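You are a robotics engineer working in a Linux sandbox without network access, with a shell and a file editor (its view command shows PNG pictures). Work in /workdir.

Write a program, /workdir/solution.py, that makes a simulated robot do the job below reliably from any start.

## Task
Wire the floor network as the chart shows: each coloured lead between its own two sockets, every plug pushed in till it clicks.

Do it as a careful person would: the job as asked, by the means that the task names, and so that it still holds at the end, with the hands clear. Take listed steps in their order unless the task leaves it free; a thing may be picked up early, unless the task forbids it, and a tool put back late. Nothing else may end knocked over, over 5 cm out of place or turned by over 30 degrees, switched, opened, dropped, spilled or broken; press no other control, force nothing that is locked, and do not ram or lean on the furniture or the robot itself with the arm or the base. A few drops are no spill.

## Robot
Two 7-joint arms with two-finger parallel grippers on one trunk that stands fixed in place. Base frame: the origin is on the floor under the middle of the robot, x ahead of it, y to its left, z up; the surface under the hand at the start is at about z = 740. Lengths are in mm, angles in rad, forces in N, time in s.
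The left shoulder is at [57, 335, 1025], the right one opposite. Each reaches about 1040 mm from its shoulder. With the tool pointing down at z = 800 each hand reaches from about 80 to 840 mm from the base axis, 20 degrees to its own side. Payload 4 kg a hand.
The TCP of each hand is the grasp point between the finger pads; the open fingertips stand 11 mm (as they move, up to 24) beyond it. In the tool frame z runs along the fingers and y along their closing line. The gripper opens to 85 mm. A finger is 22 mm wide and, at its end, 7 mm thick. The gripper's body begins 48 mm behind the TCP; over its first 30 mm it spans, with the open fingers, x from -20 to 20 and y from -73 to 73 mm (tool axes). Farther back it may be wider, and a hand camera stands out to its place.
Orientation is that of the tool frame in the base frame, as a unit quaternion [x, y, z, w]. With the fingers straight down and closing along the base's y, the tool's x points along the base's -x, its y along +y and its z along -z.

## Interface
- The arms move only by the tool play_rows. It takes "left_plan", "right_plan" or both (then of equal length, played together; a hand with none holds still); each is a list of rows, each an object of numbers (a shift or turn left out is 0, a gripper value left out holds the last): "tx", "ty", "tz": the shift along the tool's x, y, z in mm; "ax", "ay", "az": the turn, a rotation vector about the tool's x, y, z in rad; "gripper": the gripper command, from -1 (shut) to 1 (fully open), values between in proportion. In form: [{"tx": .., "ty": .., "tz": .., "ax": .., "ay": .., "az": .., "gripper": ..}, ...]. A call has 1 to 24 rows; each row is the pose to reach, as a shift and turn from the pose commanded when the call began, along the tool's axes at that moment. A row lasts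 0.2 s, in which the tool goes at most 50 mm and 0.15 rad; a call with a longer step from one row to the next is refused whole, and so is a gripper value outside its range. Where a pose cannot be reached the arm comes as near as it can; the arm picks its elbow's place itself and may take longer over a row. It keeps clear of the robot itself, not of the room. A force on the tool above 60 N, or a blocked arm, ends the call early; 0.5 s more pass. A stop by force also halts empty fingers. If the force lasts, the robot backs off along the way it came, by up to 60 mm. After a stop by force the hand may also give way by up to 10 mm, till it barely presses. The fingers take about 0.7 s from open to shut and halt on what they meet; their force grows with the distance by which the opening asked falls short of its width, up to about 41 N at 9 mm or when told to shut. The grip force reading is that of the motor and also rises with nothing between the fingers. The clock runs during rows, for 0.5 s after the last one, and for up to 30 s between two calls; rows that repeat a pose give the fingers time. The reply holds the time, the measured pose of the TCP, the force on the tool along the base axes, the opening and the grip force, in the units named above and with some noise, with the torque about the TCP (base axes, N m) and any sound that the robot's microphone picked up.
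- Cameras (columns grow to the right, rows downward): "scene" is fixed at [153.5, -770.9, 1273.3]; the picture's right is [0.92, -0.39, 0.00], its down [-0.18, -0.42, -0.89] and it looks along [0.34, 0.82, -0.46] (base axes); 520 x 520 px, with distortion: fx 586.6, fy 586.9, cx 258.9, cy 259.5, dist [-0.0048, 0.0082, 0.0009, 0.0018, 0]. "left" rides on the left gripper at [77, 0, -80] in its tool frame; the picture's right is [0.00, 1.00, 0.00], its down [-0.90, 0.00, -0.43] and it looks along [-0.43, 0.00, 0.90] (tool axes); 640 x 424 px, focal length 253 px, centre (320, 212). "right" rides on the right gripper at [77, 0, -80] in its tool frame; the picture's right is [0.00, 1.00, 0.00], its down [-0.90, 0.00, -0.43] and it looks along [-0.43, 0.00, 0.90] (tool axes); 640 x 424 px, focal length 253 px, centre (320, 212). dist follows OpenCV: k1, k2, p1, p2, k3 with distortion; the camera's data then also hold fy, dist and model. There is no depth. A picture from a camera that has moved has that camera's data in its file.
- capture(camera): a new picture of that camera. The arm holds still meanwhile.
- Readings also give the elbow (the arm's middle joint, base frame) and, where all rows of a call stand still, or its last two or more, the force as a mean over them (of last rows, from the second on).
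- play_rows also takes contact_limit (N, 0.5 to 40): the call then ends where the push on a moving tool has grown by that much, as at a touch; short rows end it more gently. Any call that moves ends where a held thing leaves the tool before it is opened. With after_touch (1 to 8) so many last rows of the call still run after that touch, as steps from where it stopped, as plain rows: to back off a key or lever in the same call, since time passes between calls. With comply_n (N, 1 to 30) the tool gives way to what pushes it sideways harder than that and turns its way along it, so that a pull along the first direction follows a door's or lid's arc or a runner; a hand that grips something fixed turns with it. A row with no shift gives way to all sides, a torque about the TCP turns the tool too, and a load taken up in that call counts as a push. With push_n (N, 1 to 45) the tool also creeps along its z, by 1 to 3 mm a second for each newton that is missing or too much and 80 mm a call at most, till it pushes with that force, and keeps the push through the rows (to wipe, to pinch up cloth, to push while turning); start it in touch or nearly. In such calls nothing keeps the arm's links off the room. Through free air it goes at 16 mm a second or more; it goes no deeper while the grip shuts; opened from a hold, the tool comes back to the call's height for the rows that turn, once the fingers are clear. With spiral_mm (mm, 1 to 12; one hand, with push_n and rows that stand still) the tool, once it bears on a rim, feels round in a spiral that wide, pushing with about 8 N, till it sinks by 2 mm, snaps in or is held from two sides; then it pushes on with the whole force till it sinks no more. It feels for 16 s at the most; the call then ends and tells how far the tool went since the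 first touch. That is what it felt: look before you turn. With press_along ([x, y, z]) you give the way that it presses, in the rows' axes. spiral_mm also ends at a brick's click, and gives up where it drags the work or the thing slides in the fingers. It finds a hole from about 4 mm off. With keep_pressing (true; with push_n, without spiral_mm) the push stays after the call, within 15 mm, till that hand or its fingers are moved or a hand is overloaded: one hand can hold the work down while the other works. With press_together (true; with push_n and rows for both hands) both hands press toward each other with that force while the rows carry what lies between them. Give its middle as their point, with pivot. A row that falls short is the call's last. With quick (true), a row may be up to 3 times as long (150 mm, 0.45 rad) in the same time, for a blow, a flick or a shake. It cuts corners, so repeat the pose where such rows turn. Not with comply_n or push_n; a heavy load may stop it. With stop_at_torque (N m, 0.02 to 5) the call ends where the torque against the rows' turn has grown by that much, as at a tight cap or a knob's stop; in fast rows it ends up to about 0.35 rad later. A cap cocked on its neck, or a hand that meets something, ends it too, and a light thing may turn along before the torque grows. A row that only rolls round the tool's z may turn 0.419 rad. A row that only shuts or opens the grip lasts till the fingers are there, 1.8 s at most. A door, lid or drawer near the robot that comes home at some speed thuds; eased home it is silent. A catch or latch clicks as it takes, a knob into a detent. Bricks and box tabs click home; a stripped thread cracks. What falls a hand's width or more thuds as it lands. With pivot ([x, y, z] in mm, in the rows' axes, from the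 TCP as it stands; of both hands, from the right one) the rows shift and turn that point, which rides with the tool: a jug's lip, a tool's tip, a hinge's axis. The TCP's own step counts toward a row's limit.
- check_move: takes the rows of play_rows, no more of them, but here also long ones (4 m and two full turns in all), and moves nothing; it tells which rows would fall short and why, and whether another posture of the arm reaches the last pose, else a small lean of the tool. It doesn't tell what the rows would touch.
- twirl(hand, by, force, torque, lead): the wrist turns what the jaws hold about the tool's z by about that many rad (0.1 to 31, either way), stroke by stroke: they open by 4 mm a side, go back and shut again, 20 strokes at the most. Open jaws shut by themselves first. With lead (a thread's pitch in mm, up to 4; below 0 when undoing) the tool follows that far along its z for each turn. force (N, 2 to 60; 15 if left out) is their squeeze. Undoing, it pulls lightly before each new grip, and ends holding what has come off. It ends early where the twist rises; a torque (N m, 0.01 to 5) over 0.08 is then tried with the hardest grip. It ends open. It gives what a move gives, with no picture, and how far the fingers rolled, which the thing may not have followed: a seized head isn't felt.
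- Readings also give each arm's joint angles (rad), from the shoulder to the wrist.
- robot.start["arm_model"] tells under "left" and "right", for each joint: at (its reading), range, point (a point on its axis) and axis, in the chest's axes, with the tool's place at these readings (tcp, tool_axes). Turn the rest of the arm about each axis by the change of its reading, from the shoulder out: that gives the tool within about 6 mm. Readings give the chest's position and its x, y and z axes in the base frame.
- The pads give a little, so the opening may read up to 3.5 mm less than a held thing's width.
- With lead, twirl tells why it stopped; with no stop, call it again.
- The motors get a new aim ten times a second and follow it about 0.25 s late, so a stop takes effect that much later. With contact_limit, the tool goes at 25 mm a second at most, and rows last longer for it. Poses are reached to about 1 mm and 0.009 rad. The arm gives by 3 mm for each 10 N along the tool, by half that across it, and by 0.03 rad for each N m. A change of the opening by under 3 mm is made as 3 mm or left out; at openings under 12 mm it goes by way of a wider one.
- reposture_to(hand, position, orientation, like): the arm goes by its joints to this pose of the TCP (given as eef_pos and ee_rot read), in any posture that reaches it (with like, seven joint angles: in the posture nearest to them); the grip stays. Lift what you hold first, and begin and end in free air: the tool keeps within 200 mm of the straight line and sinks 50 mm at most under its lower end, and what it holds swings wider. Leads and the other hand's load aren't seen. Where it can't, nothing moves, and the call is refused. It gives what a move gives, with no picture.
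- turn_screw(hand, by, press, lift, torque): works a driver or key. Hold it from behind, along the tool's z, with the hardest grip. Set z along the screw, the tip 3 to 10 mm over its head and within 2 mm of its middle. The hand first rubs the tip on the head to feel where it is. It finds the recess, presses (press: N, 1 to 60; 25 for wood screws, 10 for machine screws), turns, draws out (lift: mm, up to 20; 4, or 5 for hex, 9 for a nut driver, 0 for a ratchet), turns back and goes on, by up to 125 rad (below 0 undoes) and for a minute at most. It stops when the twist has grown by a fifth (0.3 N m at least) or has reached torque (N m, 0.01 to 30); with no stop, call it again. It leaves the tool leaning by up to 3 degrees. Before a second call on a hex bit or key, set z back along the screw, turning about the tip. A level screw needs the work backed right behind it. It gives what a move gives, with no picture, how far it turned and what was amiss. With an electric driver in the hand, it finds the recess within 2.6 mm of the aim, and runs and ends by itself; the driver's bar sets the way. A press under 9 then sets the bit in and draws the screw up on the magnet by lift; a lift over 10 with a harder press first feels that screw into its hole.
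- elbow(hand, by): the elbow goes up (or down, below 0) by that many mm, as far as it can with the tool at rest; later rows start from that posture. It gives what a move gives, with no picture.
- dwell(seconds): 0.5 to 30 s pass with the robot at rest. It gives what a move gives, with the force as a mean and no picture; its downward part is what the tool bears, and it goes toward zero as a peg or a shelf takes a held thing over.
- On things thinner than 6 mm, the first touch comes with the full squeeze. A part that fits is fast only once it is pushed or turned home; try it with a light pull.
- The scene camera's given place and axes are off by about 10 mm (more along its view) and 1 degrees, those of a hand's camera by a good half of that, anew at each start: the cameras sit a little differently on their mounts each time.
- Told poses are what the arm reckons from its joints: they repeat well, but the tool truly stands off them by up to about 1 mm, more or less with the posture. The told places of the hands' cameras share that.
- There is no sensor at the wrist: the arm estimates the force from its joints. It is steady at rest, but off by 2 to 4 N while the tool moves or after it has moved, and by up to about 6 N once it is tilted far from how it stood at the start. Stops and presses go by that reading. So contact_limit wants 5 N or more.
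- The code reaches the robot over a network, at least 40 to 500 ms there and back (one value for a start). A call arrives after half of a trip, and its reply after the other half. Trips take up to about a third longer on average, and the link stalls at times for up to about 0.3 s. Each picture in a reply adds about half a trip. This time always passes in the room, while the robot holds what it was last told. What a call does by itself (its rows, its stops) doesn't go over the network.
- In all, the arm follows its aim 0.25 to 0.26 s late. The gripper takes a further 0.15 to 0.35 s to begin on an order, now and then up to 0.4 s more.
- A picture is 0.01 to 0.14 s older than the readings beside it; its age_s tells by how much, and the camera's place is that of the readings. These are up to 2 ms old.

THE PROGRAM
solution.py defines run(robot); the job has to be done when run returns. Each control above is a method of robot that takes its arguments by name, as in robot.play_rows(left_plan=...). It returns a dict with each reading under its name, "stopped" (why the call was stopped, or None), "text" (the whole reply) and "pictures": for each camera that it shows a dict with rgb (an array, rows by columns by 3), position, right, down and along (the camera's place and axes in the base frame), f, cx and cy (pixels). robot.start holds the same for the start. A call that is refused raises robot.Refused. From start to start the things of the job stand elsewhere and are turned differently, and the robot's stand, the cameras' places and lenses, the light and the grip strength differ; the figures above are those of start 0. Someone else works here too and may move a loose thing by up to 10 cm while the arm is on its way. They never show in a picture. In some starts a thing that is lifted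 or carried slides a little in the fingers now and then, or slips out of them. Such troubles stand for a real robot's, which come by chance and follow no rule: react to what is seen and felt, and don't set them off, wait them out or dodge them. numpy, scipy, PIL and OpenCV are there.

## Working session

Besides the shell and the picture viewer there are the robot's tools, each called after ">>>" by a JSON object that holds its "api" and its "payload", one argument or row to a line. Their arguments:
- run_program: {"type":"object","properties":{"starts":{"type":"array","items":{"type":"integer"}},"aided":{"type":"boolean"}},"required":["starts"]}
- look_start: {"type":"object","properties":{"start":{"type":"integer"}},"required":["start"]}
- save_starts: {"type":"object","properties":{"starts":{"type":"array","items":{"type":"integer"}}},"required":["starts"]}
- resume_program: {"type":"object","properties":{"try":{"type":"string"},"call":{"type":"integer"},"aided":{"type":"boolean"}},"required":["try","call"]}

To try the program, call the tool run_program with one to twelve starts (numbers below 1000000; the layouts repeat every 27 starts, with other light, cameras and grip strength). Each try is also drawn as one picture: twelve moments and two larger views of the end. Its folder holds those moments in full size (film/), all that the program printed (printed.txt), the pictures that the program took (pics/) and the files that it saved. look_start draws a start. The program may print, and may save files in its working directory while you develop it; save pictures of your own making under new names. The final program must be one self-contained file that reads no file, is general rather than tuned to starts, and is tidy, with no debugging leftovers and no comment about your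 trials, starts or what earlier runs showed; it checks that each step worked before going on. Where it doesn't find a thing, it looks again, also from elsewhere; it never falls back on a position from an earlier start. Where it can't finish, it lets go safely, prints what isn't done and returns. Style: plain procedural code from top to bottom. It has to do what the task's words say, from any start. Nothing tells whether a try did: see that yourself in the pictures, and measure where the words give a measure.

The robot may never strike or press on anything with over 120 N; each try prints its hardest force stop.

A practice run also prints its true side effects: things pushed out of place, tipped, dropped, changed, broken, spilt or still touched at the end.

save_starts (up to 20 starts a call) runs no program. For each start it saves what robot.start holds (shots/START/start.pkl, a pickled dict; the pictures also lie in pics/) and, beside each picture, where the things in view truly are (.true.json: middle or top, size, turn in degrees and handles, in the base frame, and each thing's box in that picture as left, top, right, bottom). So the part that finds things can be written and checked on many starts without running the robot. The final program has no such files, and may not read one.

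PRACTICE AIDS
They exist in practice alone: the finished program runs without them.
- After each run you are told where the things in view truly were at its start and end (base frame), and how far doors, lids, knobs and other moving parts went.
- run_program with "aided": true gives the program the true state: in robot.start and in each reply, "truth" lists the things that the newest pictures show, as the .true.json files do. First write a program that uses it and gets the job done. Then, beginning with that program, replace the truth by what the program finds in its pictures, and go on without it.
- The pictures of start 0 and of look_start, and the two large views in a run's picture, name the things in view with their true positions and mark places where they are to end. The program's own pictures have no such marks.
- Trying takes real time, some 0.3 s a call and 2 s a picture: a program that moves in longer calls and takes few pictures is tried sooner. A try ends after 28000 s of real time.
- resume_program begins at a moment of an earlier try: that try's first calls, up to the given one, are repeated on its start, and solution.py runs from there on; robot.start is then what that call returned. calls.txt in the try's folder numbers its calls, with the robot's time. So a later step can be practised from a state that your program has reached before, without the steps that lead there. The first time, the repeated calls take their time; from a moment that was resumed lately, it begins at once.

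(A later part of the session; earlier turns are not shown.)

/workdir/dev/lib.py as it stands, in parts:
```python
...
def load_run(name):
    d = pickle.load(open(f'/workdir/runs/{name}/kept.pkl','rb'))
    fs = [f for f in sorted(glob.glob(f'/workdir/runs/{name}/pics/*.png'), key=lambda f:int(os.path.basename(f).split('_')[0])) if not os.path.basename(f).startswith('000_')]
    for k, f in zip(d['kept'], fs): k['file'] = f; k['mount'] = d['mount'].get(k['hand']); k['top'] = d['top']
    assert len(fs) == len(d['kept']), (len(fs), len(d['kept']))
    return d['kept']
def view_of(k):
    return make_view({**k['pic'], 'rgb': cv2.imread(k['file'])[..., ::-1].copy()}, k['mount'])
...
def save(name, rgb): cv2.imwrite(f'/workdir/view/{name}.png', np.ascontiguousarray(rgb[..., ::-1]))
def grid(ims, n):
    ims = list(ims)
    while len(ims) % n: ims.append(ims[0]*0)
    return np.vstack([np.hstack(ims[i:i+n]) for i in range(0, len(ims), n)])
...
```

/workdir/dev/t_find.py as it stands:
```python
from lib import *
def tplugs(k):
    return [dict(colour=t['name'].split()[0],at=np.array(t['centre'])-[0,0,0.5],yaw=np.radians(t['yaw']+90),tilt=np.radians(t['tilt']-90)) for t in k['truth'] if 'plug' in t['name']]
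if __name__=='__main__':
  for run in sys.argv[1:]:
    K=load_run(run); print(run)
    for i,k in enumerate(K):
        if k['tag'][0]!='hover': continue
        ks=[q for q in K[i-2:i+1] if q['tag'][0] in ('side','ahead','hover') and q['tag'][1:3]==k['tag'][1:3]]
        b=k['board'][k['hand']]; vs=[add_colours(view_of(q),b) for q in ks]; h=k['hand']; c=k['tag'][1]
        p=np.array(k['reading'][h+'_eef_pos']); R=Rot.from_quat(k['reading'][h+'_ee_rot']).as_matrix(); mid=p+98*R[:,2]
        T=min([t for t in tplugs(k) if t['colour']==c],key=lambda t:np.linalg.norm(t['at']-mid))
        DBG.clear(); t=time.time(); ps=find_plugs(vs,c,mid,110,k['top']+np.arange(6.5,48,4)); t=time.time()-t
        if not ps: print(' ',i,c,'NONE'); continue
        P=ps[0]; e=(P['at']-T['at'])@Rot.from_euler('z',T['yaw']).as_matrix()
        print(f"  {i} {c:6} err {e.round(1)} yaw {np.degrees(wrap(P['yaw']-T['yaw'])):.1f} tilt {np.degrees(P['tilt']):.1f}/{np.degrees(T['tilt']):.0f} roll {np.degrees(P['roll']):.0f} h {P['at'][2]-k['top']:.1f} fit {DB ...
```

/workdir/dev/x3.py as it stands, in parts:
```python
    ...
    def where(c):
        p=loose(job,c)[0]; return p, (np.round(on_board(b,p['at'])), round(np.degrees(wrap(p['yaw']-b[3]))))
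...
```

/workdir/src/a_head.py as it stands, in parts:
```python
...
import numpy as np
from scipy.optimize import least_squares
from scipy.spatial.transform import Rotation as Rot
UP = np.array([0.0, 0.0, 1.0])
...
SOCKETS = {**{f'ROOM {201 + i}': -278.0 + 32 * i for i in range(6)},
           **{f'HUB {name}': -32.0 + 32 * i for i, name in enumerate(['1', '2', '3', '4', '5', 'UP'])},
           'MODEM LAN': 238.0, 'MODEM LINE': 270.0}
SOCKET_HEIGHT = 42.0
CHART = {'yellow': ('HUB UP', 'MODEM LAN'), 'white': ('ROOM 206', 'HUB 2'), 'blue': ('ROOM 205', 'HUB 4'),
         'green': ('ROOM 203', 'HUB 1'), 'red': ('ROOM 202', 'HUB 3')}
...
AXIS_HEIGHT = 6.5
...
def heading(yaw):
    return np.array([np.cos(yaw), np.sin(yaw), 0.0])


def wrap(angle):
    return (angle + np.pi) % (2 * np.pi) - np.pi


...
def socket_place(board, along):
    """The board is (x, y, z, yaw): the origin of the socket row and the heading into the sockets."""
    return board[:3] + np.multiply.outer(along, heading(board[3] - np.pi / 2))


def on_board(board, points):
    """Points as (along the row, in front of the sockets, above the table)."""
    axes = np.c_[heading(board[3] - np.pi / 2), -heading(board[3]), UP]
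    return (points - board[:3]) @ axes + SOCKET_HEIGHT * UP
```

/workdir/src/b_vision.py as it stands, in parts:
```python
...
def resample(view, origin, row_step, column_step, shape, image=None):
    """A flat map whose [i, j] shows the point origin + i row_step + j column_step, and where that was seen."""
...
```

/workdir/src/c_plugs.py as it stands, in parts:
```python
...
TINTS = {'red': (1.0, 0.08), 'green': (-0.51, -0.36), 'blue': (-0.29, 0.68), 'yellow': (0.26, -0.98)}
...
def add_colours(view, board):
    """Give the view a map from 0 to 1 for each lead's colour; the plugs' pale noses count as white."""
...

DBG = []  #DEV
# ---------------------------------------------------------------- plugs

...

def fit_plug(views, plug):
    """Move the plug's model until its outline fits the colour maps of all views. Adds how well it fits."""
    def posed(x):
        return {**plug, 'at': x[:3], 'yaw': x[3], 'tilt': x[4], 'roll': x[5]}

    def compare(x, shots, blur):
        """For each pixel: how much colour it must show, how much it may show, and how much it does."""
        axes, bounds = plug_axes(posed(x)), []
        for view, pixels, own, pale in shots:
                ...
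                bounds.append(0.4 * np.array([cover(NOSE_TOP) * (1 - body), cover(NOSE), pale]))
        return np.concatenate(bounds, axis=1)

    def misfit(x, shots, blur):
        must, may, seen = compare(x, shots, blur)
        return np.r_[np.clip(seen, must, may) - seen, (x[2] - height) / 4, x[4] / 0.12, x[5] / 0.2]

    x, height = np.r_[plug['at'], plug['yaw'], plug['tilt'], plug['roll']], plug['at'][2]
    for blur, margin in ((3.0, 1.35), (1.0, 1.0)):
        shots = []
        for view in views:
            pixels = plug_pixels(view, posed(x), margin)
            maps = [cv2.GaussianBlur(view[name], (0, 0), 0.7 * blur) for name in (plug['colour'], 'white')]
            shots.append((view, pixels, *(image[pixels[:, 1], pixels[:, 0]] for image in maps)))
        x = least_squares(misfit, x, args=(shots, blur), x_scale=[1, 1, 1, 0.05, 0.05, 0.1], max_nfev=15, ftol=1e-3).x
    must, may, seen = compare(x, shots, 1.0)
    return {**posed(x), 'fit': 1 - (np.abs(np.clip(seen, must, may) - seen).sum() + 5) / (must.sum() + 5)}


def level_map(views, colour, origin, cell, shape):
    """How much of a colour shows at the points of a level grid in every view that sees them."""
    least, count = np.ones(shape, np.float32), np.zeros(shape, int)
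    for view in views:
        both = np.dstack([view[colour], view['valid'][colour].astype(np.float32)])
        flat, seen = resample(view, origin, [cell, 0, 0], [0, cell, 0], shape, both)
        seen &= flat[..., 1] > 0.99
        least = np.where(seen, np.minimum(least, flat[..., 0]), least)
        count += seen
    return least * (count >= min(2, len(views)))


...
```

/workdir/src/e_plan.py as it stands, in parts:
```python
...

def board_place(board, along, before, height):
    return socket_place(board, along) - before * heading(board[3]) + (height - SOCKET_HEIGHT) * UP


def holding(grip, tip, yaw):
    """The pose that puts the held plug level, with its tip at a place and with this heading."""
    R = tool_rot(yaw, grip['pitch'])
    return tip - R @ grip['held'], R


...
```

View /workdir/view/a.png

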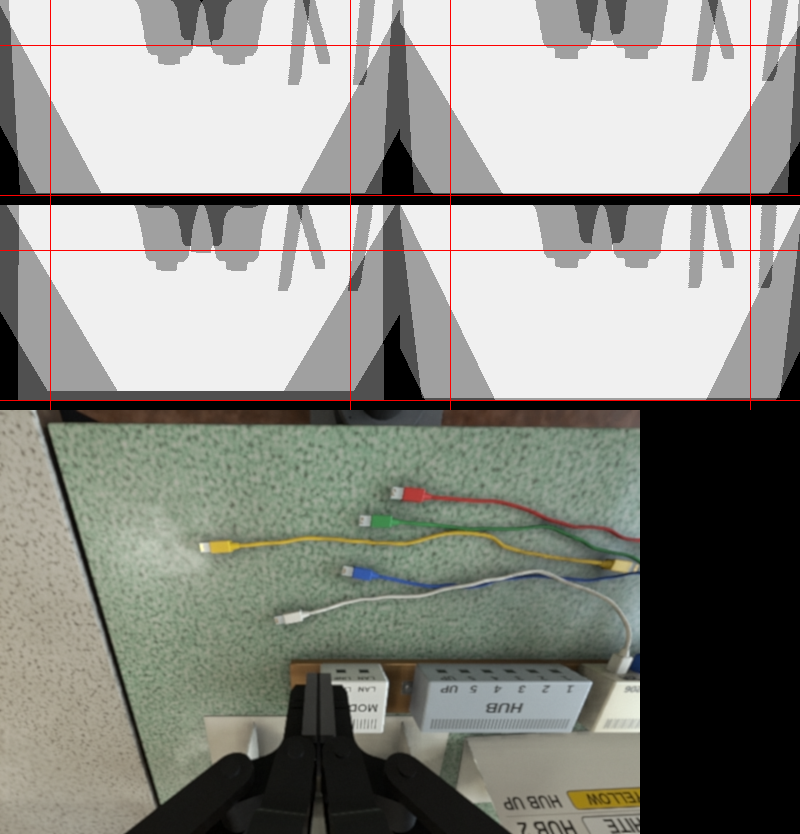

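```bash
cd /workdir && python - <<'E'
s=open('src/c_plugs.py').read()
head=s[:s.index("def level_map")].replace("DBG = []  #DEV\n","")
open('src/c_plugs.py','w').write(head+'''# ---------------------------------------------------------------- a map of the leads

CELL = 1.5
LEVELS = np.arange(3.0, 90, 4.5)


def map_leads(views, board, middle):
    """For each colour, where its lead may be as all views agree: an array by level, distance before the row and along it."""
    corner, shape = np.array([middle - 330.0, -90.0]), (262, 440)
    steps = -CELL * heading(board[3]), CELL * heading(board[3] - np.pi / 2)
    layers = {}
    for colour in CHART:
        images = []
        for view in views:
            hidden = sum(view[other] for other in TINTS if other != colour)
            images.append(np.dstack([view[colour], view[colour] + hidden, view['valid'][colour]]).astype(np.float32))
        layers[colour] = np.zeros((len(LEVELS), *shape), np.float32)
        for layer, level in zip(layers[colour], LEVELS):
            flats = [resample(view, board_place(board, *corner, level), *steps, shape, image)[0]
                     for view, image in zip(views, images)]
            own, possible, seen = np.moveaxis(flats, -1, 0)
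            seen = seen > 0.99
            layer[:] = np.minimum(np.where(seen, possible, 1).min(0), (own * seen).max(0)) * (seen.sum(0) >= 2)
    return dict(views=views, board=board, corner=corner, layers=layers)


def read_map(scan, flat, points):
    """The values of a flat map below these points."""
    columns, rows = np.moveaxis((on_board(scan['board'], points)[..., :2] - scan['corner']) / CELL, -1, 0)
    return map_coordinates(flat, [rows, columns], order=1)


def thickness(layers):
    """The share of a disc as wide as a plug that is filled, round each cell."""
    disc = cv2.getStructuringElement(cv2.MORPH_ELLIPSE, (9, 9)).astype(np.float32)
    return np.array([cv2.filter2D(layer, -1, disc / disc.sum()) for layer in layers])


def trace_cable(scan, plug):
    """Points 5 mm apart on the curve that best follows the cable back from a plug, and its colour at each."""
    flat = scan['layers'][plug['colour']][LEVELS < plug['at'][2] - table_height(scan['board']) + 12].max(0)
    flat = cv2.GaussianBlur(flat, (0, 0), 1.0)
    paths, yaws, scores = (plug['at'] - 20 * heading(plug['yaw']))[None, None], np.array([plug['yaw']]), np.zeros(1)
    turns = np.linspace(-0.24, 0.24, 7)
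    for _ in range(28):
        yaws = np.add.outer(yaws, turns).ravel()
        paths = np.repeat(paths, len(turns), 0)
        ends = paths[:, -1] - 5 * np.c_[np.cos(yaws), np.sin(yaws), 0 * yaws]
        scores = np.add.outer(scores, -3 * turns ** 2).ravel() + read_map(scan, flat, ends)
        best = np.argsort(-scores)[:60]
        paths, yaws, scores = np.concatenate([paths, ends[:, None]], 1)[best], yaws[best], scores[best]
    return paths[0], read_map(scan, flat, paths[0])


def plug_heading(scan, flat, at):
    """The direction in which a plug's blob is longest; which end is its nose remains open."""
    yaws = np.radians(np.arange(0, 180, 5))
    ways = np.c_[np.cos(yaws), np.sin(yaws), 0 * yaws]
    length = read_map(scan, flat, at + np.multiply.outer(np.r_[-22:-7, 8:23], ways)).mean(0)
    return yaws[(length - 0.5 * np.roll(length, len(yaws) // 2)).argmax()]


def find_plugs(scan, colour, seated):
    """The loose plugs of a colour, the likeliest first."""
    board, layers = scan['board'], scan['layers'][colour]
    thick = thickness(layers) - 0.001 * LEVELS[:, None, None]
    plugs = []
    for _ in range(6):
        level, row, column = np.unravel_index(thick.argmax(), thick.shape)
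        if thick[level, row, column] < 0.55:
            break
        near = np.hypot(*(np.indices(thick.shape[1:]) - np.array([row, column])[:, None, None])) < 20 / CELL
        centre = np.average(np.argwhere(near), 0, np.maximum(thick[level][near] - 0.8 * thick[level, row, column], 0))
        thick[:, near] = 0
        along, before = scan['corner'] + CELL * centre[::-1]
        if LEVELS[level] > 24 and any(np.hypot(along - SOCKETS[name], before - 15) < 24 for name in seated):
            continue
        height = max(AXIS_HEIGHT, LEVELS[level] - (6 if colour == 'white' else 2))
        at = board_place(board, along, before, height)
        fits = []
        for yaw in plug_heading(scan, layers[level], at) + np.array([0, np.pi]):
            guess = dict(colour=colour, at=at + heading(yaw) * (-4 if colour == 'white' else 1), yaw=yaw, tilt=0.0, roll=0.0)
            plug = fit_plug(scan['views'], guess)
            cable = trace_cable(scan, plug)[1][1:11].mean()
            fits.append({**plug, 'score': plug['fit'] + 0.4 * min(cable, 0.7), 'cable': cable})
        plugs.append(max(fits, key=lambda plug: plug['score']))
        plugs[-1]['dbg'] = [(round(float(f['fit']), 2), round(float(f['cable']), 2)) for f in fits]  #DEV
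    plugs.sort(key=lambda plug: -plug['score'])
    return [plug for i, plug in enumerate(plugs)
            if plug['score'] > LEAST_SCORE and all(np.linalg.norm(plug['at'] - other['at']) > 25 for other in plugs[:i])]
LEAST_SCORE = 0.3  #DEV
''')
s=open('src/a_head.py').read()
s=s.replace("from scipy.optimize","from scipy.ndimage import map_coordinates\nfrom scipy.optimize")
s=s.replace('''def on_board(''','''def board_place(board, along, before, height):
    return socket_place(board, along) - before * heading(board[3]) + (height - SOCKET_HEIGHT) * UP


def table_height(board):
    return board[2] - SOCKET_HEIGHT


def on_board(''')
open('src/a_head.py','w').write(s)
s=open('src/e_plan.py').read()
s=s[:s.index("def board_place")]+s[s.index("def holding"):]
open('src/e_plan.py','w').write(s)
open('dev/t_scan.py','w').write('''from lib import *
from t_find import tplugs
def test(name, ks, middle, out):
    k=ks[-1]; b=k['board'][k['hand']]
    t0=time.time()
    vs=[add_colours(view_of(q),b) for q in ks]; sc=map_leads(vs,b,middle); t1=time.time()-t0
    truth=[t for q in ks for t in tplugs(q)]
    for c in out:
        t0=time.time(); ps=find_plugs(sc,c,k['seated']); dt=time.time()-t0
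        ts=[]
        for t in truth:
            o=on_board(b,t['at'])
            if t['colour']==c and not (o[1]<20 and o[2]>35) and all(np.linalg.norm(t['at']-x['at'])>5 for x in ts): ts.append(t)
        for P in ps:
            T=min(ts,key=lambda t:np.linalg.norm(t['at']-P['at'])) if ts else None
            if T is not None and np.linalg.norm(T['at']-P['at'])<20:
                e=(P['at']-T['at'])@Rot.from_euler('z',T['yaw']).as_matrix(); ey=np.degrees(wrap(P['yaw']-T['yaw'])); T['hit']=1
                yield ('ok' if abs(ey)<15 and np.linalg.norm(e)<7 else 'BAD', name, c, on_board(b,T['at']).round(), e.round(1), round(ey), round(np.degrees(P['tilt']-T['tilt'])), round(P['score'],2), P['dbg'])
            else: yield ('FALSE', name, c, on_board(b,P['at']).round(), None,None,None, round(P['score'],2), P['dbg'])
        for T in ts:
            o=on_board(b,T['at'])
            if 'hit' not in T and abs(o[0]-middle)<290: yield ('MISS', name, c, o.round(),None,None,None,0,None)
def report(rows):
    for c in CHART:
        ok=[r for r in rows if r[0]=='ok' and r[2]==c]
        if ok:
            e=np.array([[*r[4],r[5],r[6],r[7]] for r in ok]); print(c,len(ok),'mean',e.mean(0),'sd',e.std(0),'lowest',np.sort(e[:,5])[:5])
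    for r in rows:
        if r[0]!='ok' and not (r[0]=='FALSE' and r[7]<0.6): print(*r)
if __name__=='__main__':
    rows=[]
    for run in sys.argv[1:]:
        K=load_run(run); b=K[10]['board']
        for h,y in (('left',220),('right',-220)):
            ks=[q for q in K[:10] if q['hand']==h]; ks=[ks[i] for i in (0,1,2,4)]
            for q in ks: q['board']=b
            rows+=list(test(run[4:]+h[0],ks,on_board(b[h],np.array([500,y,740.]))[0],CHART))
    report(rows)
''')
E
cd dev; time python t_scan.py 012_start0 012_start2 012_start5 012_start7
```

```text
Traceback (most recent call last):
  File "/workdir/dev/t_scan.py", line 37, in <module>
    rows+=list(test(run[4:]+h[0],ks,on_board(b[h],np.array([500,y,740.]))[0],CHART))
          ~~~~^^^^^^^^^^^^^^^^^^^^^^^^^^^^^^^^^^^^^^^^^^^^^^^^^^^^^^^^^^^^^^^^^^^^^^
  File "/workdir/dev/t_scan.py", line 9, in test
    t0=time.time(); ps=find_plugs(sc,c,k['seated']); dt=time.time()-t0
                       ~~~~~~~~~~^^^^^^^^^^^^^^^^^^
  File "c_plugs", line 217, in find_plugs
  File "c_plugs", line 174, in trace_cable
ValueError: zero-size array to reduction operation maximum which has no identity

real	0m14.160s
user	0m25.119s
sys	0m0.623s
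```

```bash
cd /workdir && python - <<'E'
s=open('src/c_plugs.py').read()
s=s.replace("def fit_plug(views, plug):","def fit_plug(views, board, plug):")
s=s.replace("""    for blur, margin in ((3.0, 1.35), (1.0, 1.0)):
""","""    low, high = x + np.multiply.outer([-1, 1], [15, 15, 12, 0.6, 0.8, 0.8])
    low[2] = min(table_height(board) + AXIS_HEIGHT - 2, height - 1)
    for blur, margin in ((3.0, 1.35), (1.0, 1.0)):
""")
s=s.replace("""        x = least_squares(misfit, x, args=(shots, blur), x_scale=[1, 1, 1, 0.05, 0.05, 0.1], max_nfev=15, ftol=1e-3).x
""","""        x = least_squares(misfit, x, args=(shots, blur), bounds=(low, high), x_scale=[1, 1, 1, 0.05, 0.05, 0.1],
                          max_nfev=15, ftol=1e-3).x
""")
s=s.replace("fit_plug(scan['views'], guess)","fit_plug(scan['views'], board, guess)")
open('src/c_plugs.py','w').write(s)
E
cd dev; export OMP_NUM_THREADS=1 OPENBLAS_NUM_THREADS=1; time (python t_scan.py 012_start0 012_start2 012_start5 > /tmp/a.txt & python t_scan.py 012_start7 012_start9 012_start10 > /tmp/b.txt; wait); cat /tmp/a.txt /tmp/b.txt
```

```text
yellow 6 mean [-1.68  0.13  0.58  0.   -1.5   1.2 ] sd [0.42 0.74 0.95 1.41 2.14 0.01] lowest [1.17 1.2  1.2  1.2  1.2 ]
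white 7 mean [-1.7  -0.37  1.07 -1.86 -2.14  1.19] sd [1.04 0.93 1.33 2.29 2.47 0.08] lowest [1.02 1.15 1.21 1.21 1.24]
blue 6 mean [-1.63 -0.68  0.93 -0.67 -0.33  1.2 ] sd [0.78 0.71 1.07 2.43 2.43 0.04] lowest [1.12 1.2  1.2  1.22 1.22]
green 7 mean [-1.39 -0.2   0.64 -0.43  0.86  1.18] sd [0.62 0.65 1.5  2.87 7.34 0.04] lowest [1.12 1.13 1.18 1.19 1.21]
red 7 mean [-1.86 -0.06  1.17  1.43  1.71  1.15] sd [1.41 0.95 1.77 2.38 8.1  0.12] lowest [0.86 1.11 1.17 1.18 1.23]
FALSE start0l white [-210.  156.    5.] None None None 0.97 [(0.96, 0.03), (0.87, 0.0)]
FALSE start0l white [-81.  56.   8.] None None None 0.94 [(0.94, 0.0), (0.89, 0.06)]
FALSE start0l white [-116.  198.    7.] None None None 0.87 [(0.53, 0.01), (0.86, 0.03)]
FALSE start0l red [174. 234.  36.] None None None 0.95 [(0.5, 0.67), (0.67, 0.92)]
FALSE start0r white [213. 235.   7.] None None None 0.95 [(0.89, 0.0), (0.94, 0.01)]
FALSE start0r white [334. 109.   5.] None None None 0.9 [(0.9, 0.0), (0.64, 0.15)]
FALSE start2l yellow [313. 248.  22.] None None None 1.04 [(0.51, 0.0), (0.76, 0.88)]
FALSE start2l yellow [ 29. 198.   5.] None None None 0.6 [(0.32, 0.98), (0.16, 0.94)]
FALSE start2l white [-181.  148.    7.] None None None 0.91 [(0.87, 0.1), (0.62, 0.42)]
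FALSE start2l white [-203.  110.    5.] None None None 0.82 [(0.77, 0.11), (0.36, 0.0)]
MISS start2l white [-246.   37.    7.] None None None 0 None
FALSE start2l blue [ 83. 121.   5.] None None None 0.83 [(0.55, 0.84), (0.16, 0.67)]
FALSE start2l blue [314. 137.  15.] None None None 0.74 [(0.62, 0.0), (0.69, 0.12)]
FALSE start2l green [270. 201.  23.] None None None 0.81 [(0.33, 0.2), (0.67, 0.35)]
FALSE start2l green [ 20. 196.   5.] None None None 0.75 [(0.26, 0.47), (0.47, 0.94)]
FALSE start2r white [ 95. 109.   8.] None None None 0.86 [(0.84, 0.02), (0.86, 0.0)]
FALSE start2r white [356. 245.   6.] None None None 0.85 [(0.85, 0.0), (0.58, 0.03)]
FALSE start2r white [341. 128.   6.] None None None 0.84 [(0.84, 0.0), (0.62, 0.55)]
FALSE start2r white [310. 198.   9.] None None None 0.77 [(0.76, 0.02), (0.7, 0.0)]
FALSE start2r blue [ 88. 123.   8.] None None None 0.82 [(0.54, 0.77), (0.05, 0.01)]
FALSE start5l white [-170.  185.    5.] None None None 0.95 [(0.88, 0.05), (0.95, 0.0)]
FALSE start5l white [-90. 206.   6.] None None None 0.94 [(0.94, 0.0), (0.9, 0.06)]
FALSE start5l white [-296.  215.    5.] None None None 0.87 [(0.86, 0.02), (0.8, 0.01)]
BAD start5r white [170.  27.   7.] [-0.4 -9.2 12.4] -7 9 1.16 [(0.69, 0.02), (0.95, 0.54)]
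FALSE start5r white [196. 259.   6.] None None None 0.94 [(0.89, 0.01), (0.93, 0.02)]
FALSE start5r white [247. 125.   6.] None None None 0.88 [(0.88, 0.0), (0.46, 0.02)]
FALSE start5r white [173.  55.  43.] None None None 0.7 [(0.54, 0.02), (0.7, 0.0)]
yellow 6 mean [-2.25  0.22  0.45  0.67 -1.    1.2 ] sd [0.6  0.59 0.43 1.89 1.29 0.01] lowest [1.19 1.19 1.2  1.21 1.22]
white 6 mean [-1.57 -1.15  1.72 -1.17 -1.67  1.21] sd [0.29 0.35 0.77 2.48 2.43 0.04] lowest [1.13 1.2  1.2  1.23 1.24]
blue 9 mean [-2.26 -0.04  0.79 -1.44  1.67  1.18] sd [2.26 0.85 0.87 3.95 6.36 0.05] lowest [1.06 1.16 1.17 1.18 1.2 ]
green 8 mean [-1.71  0.09  0.34 -1.88 -1.12  1.16] sd [1.71 0.81 1.53 1.96 7.37 0.05] lowest [1.06 1.1  1.14 1.19 1.2 ]
red 7 mean [-1.77  0.24  0.71 -1.71  3.14  1.11] sd [ 2.09  0.79  1.3   4.98 14.41  0.14] lowest [0.8  1.07 1.07 1.11 1.22]
FALSE start7l white [-52.  43.   5.] None None None 0.9 [(0.58, 0.0), (0.88, 0.05)]
FALSE start7l white [112. 245.  10.] None None None 0.67 [(0.66, 0.0), (0.67, 0.0)]
FALSE start7l blue [-321.   33.   25.] None None None 0.69 [(0.45, 0.59), (0.4, 0.4)]
FALSE start7r white [178. 138.   6.] None None None 0.91 [(0.8, 0.0), (0.88, 0.07)]
FALSE start9l white [-107.  167.    7.] None None None 0.93 [(0.93, 0.0), (0.87, 0.0)]
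FALSE start9l white [172.  45.   7.] None None None 0.86 [(-1.54, 0.05), (0.69, 0.42)]
FALSE start9l white [187. 239.   5.] None None None 0.72 [(0.72, 0.0), (0.33, 0.02)]
FALSE start9r white [175. 236.   8.] None None None 0.9 [(0.8, 0.0), (0.83, 0.18)]
FALSE start9r white [351. 263.   7.] None None None 0.86 [(0.78, 0.0), (0.85, 0.0)]
FALSE start9r white [171.  40.   7.] None None None 0.79 [(0.69, 0.03), (0.78, 0.0)]
FALSE start10l white [107. 252.   6.] None None None 0.96 [(0.89, 0.0), (0.96, 0.0)]
FALSE start10l white [-84. 157.   5.] None None None 0.93 [(0.64, 0.01), (0.93, 0.01)]
FALSE start10l white [191. 131.   6.] None None None 0.76 [(0.63, 0.01), (0.76, 0.0)]
FALSE start10r white [231.  53.  20.] None None None 1.01 [(0.68, 0.0), (0.86, 0.38)]
FALSE start10r white [199. 131.   7.] None None None 0.8 [(0.79, 0.0), (0.67, 0.05)]
MISS start10r red [107. 252.   6.] None None None 0 None
real	2m54.223s
user	5m32.114s
sys	0m0.779s
```

```bash
cd /workdir/dev && cat > t_m.py <<'E'
from lib import *
K=load_run('012_start2'); b=K[10]['board']['left']
ks=[q for q in K[:10] if q['hand']=='left']; ks=[ks[i] for i in (0,1,2,4)]
vs=[add_colours(view_of(q),b) for q in ks]; sc=map_leads(vs,b,-50)
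ims=[]
for v in vs[:4]:
    ims.append(v['rgb']); ims.append(np.dstack([v['white']*255,v['white']*255,v['white']*200+55*v['valid']['white']]).astype(np.uint8))
a=grid(ims,2)
L=sc['layers']['white']
m=np.hstack([L[1],L[3],L.max(0)])[:,:1280]
save('a',np.vstack([a,np.dstack([m*255]*3).astype(np.uint8)]))
E
python t_m.py
```

```text
(no output)
```

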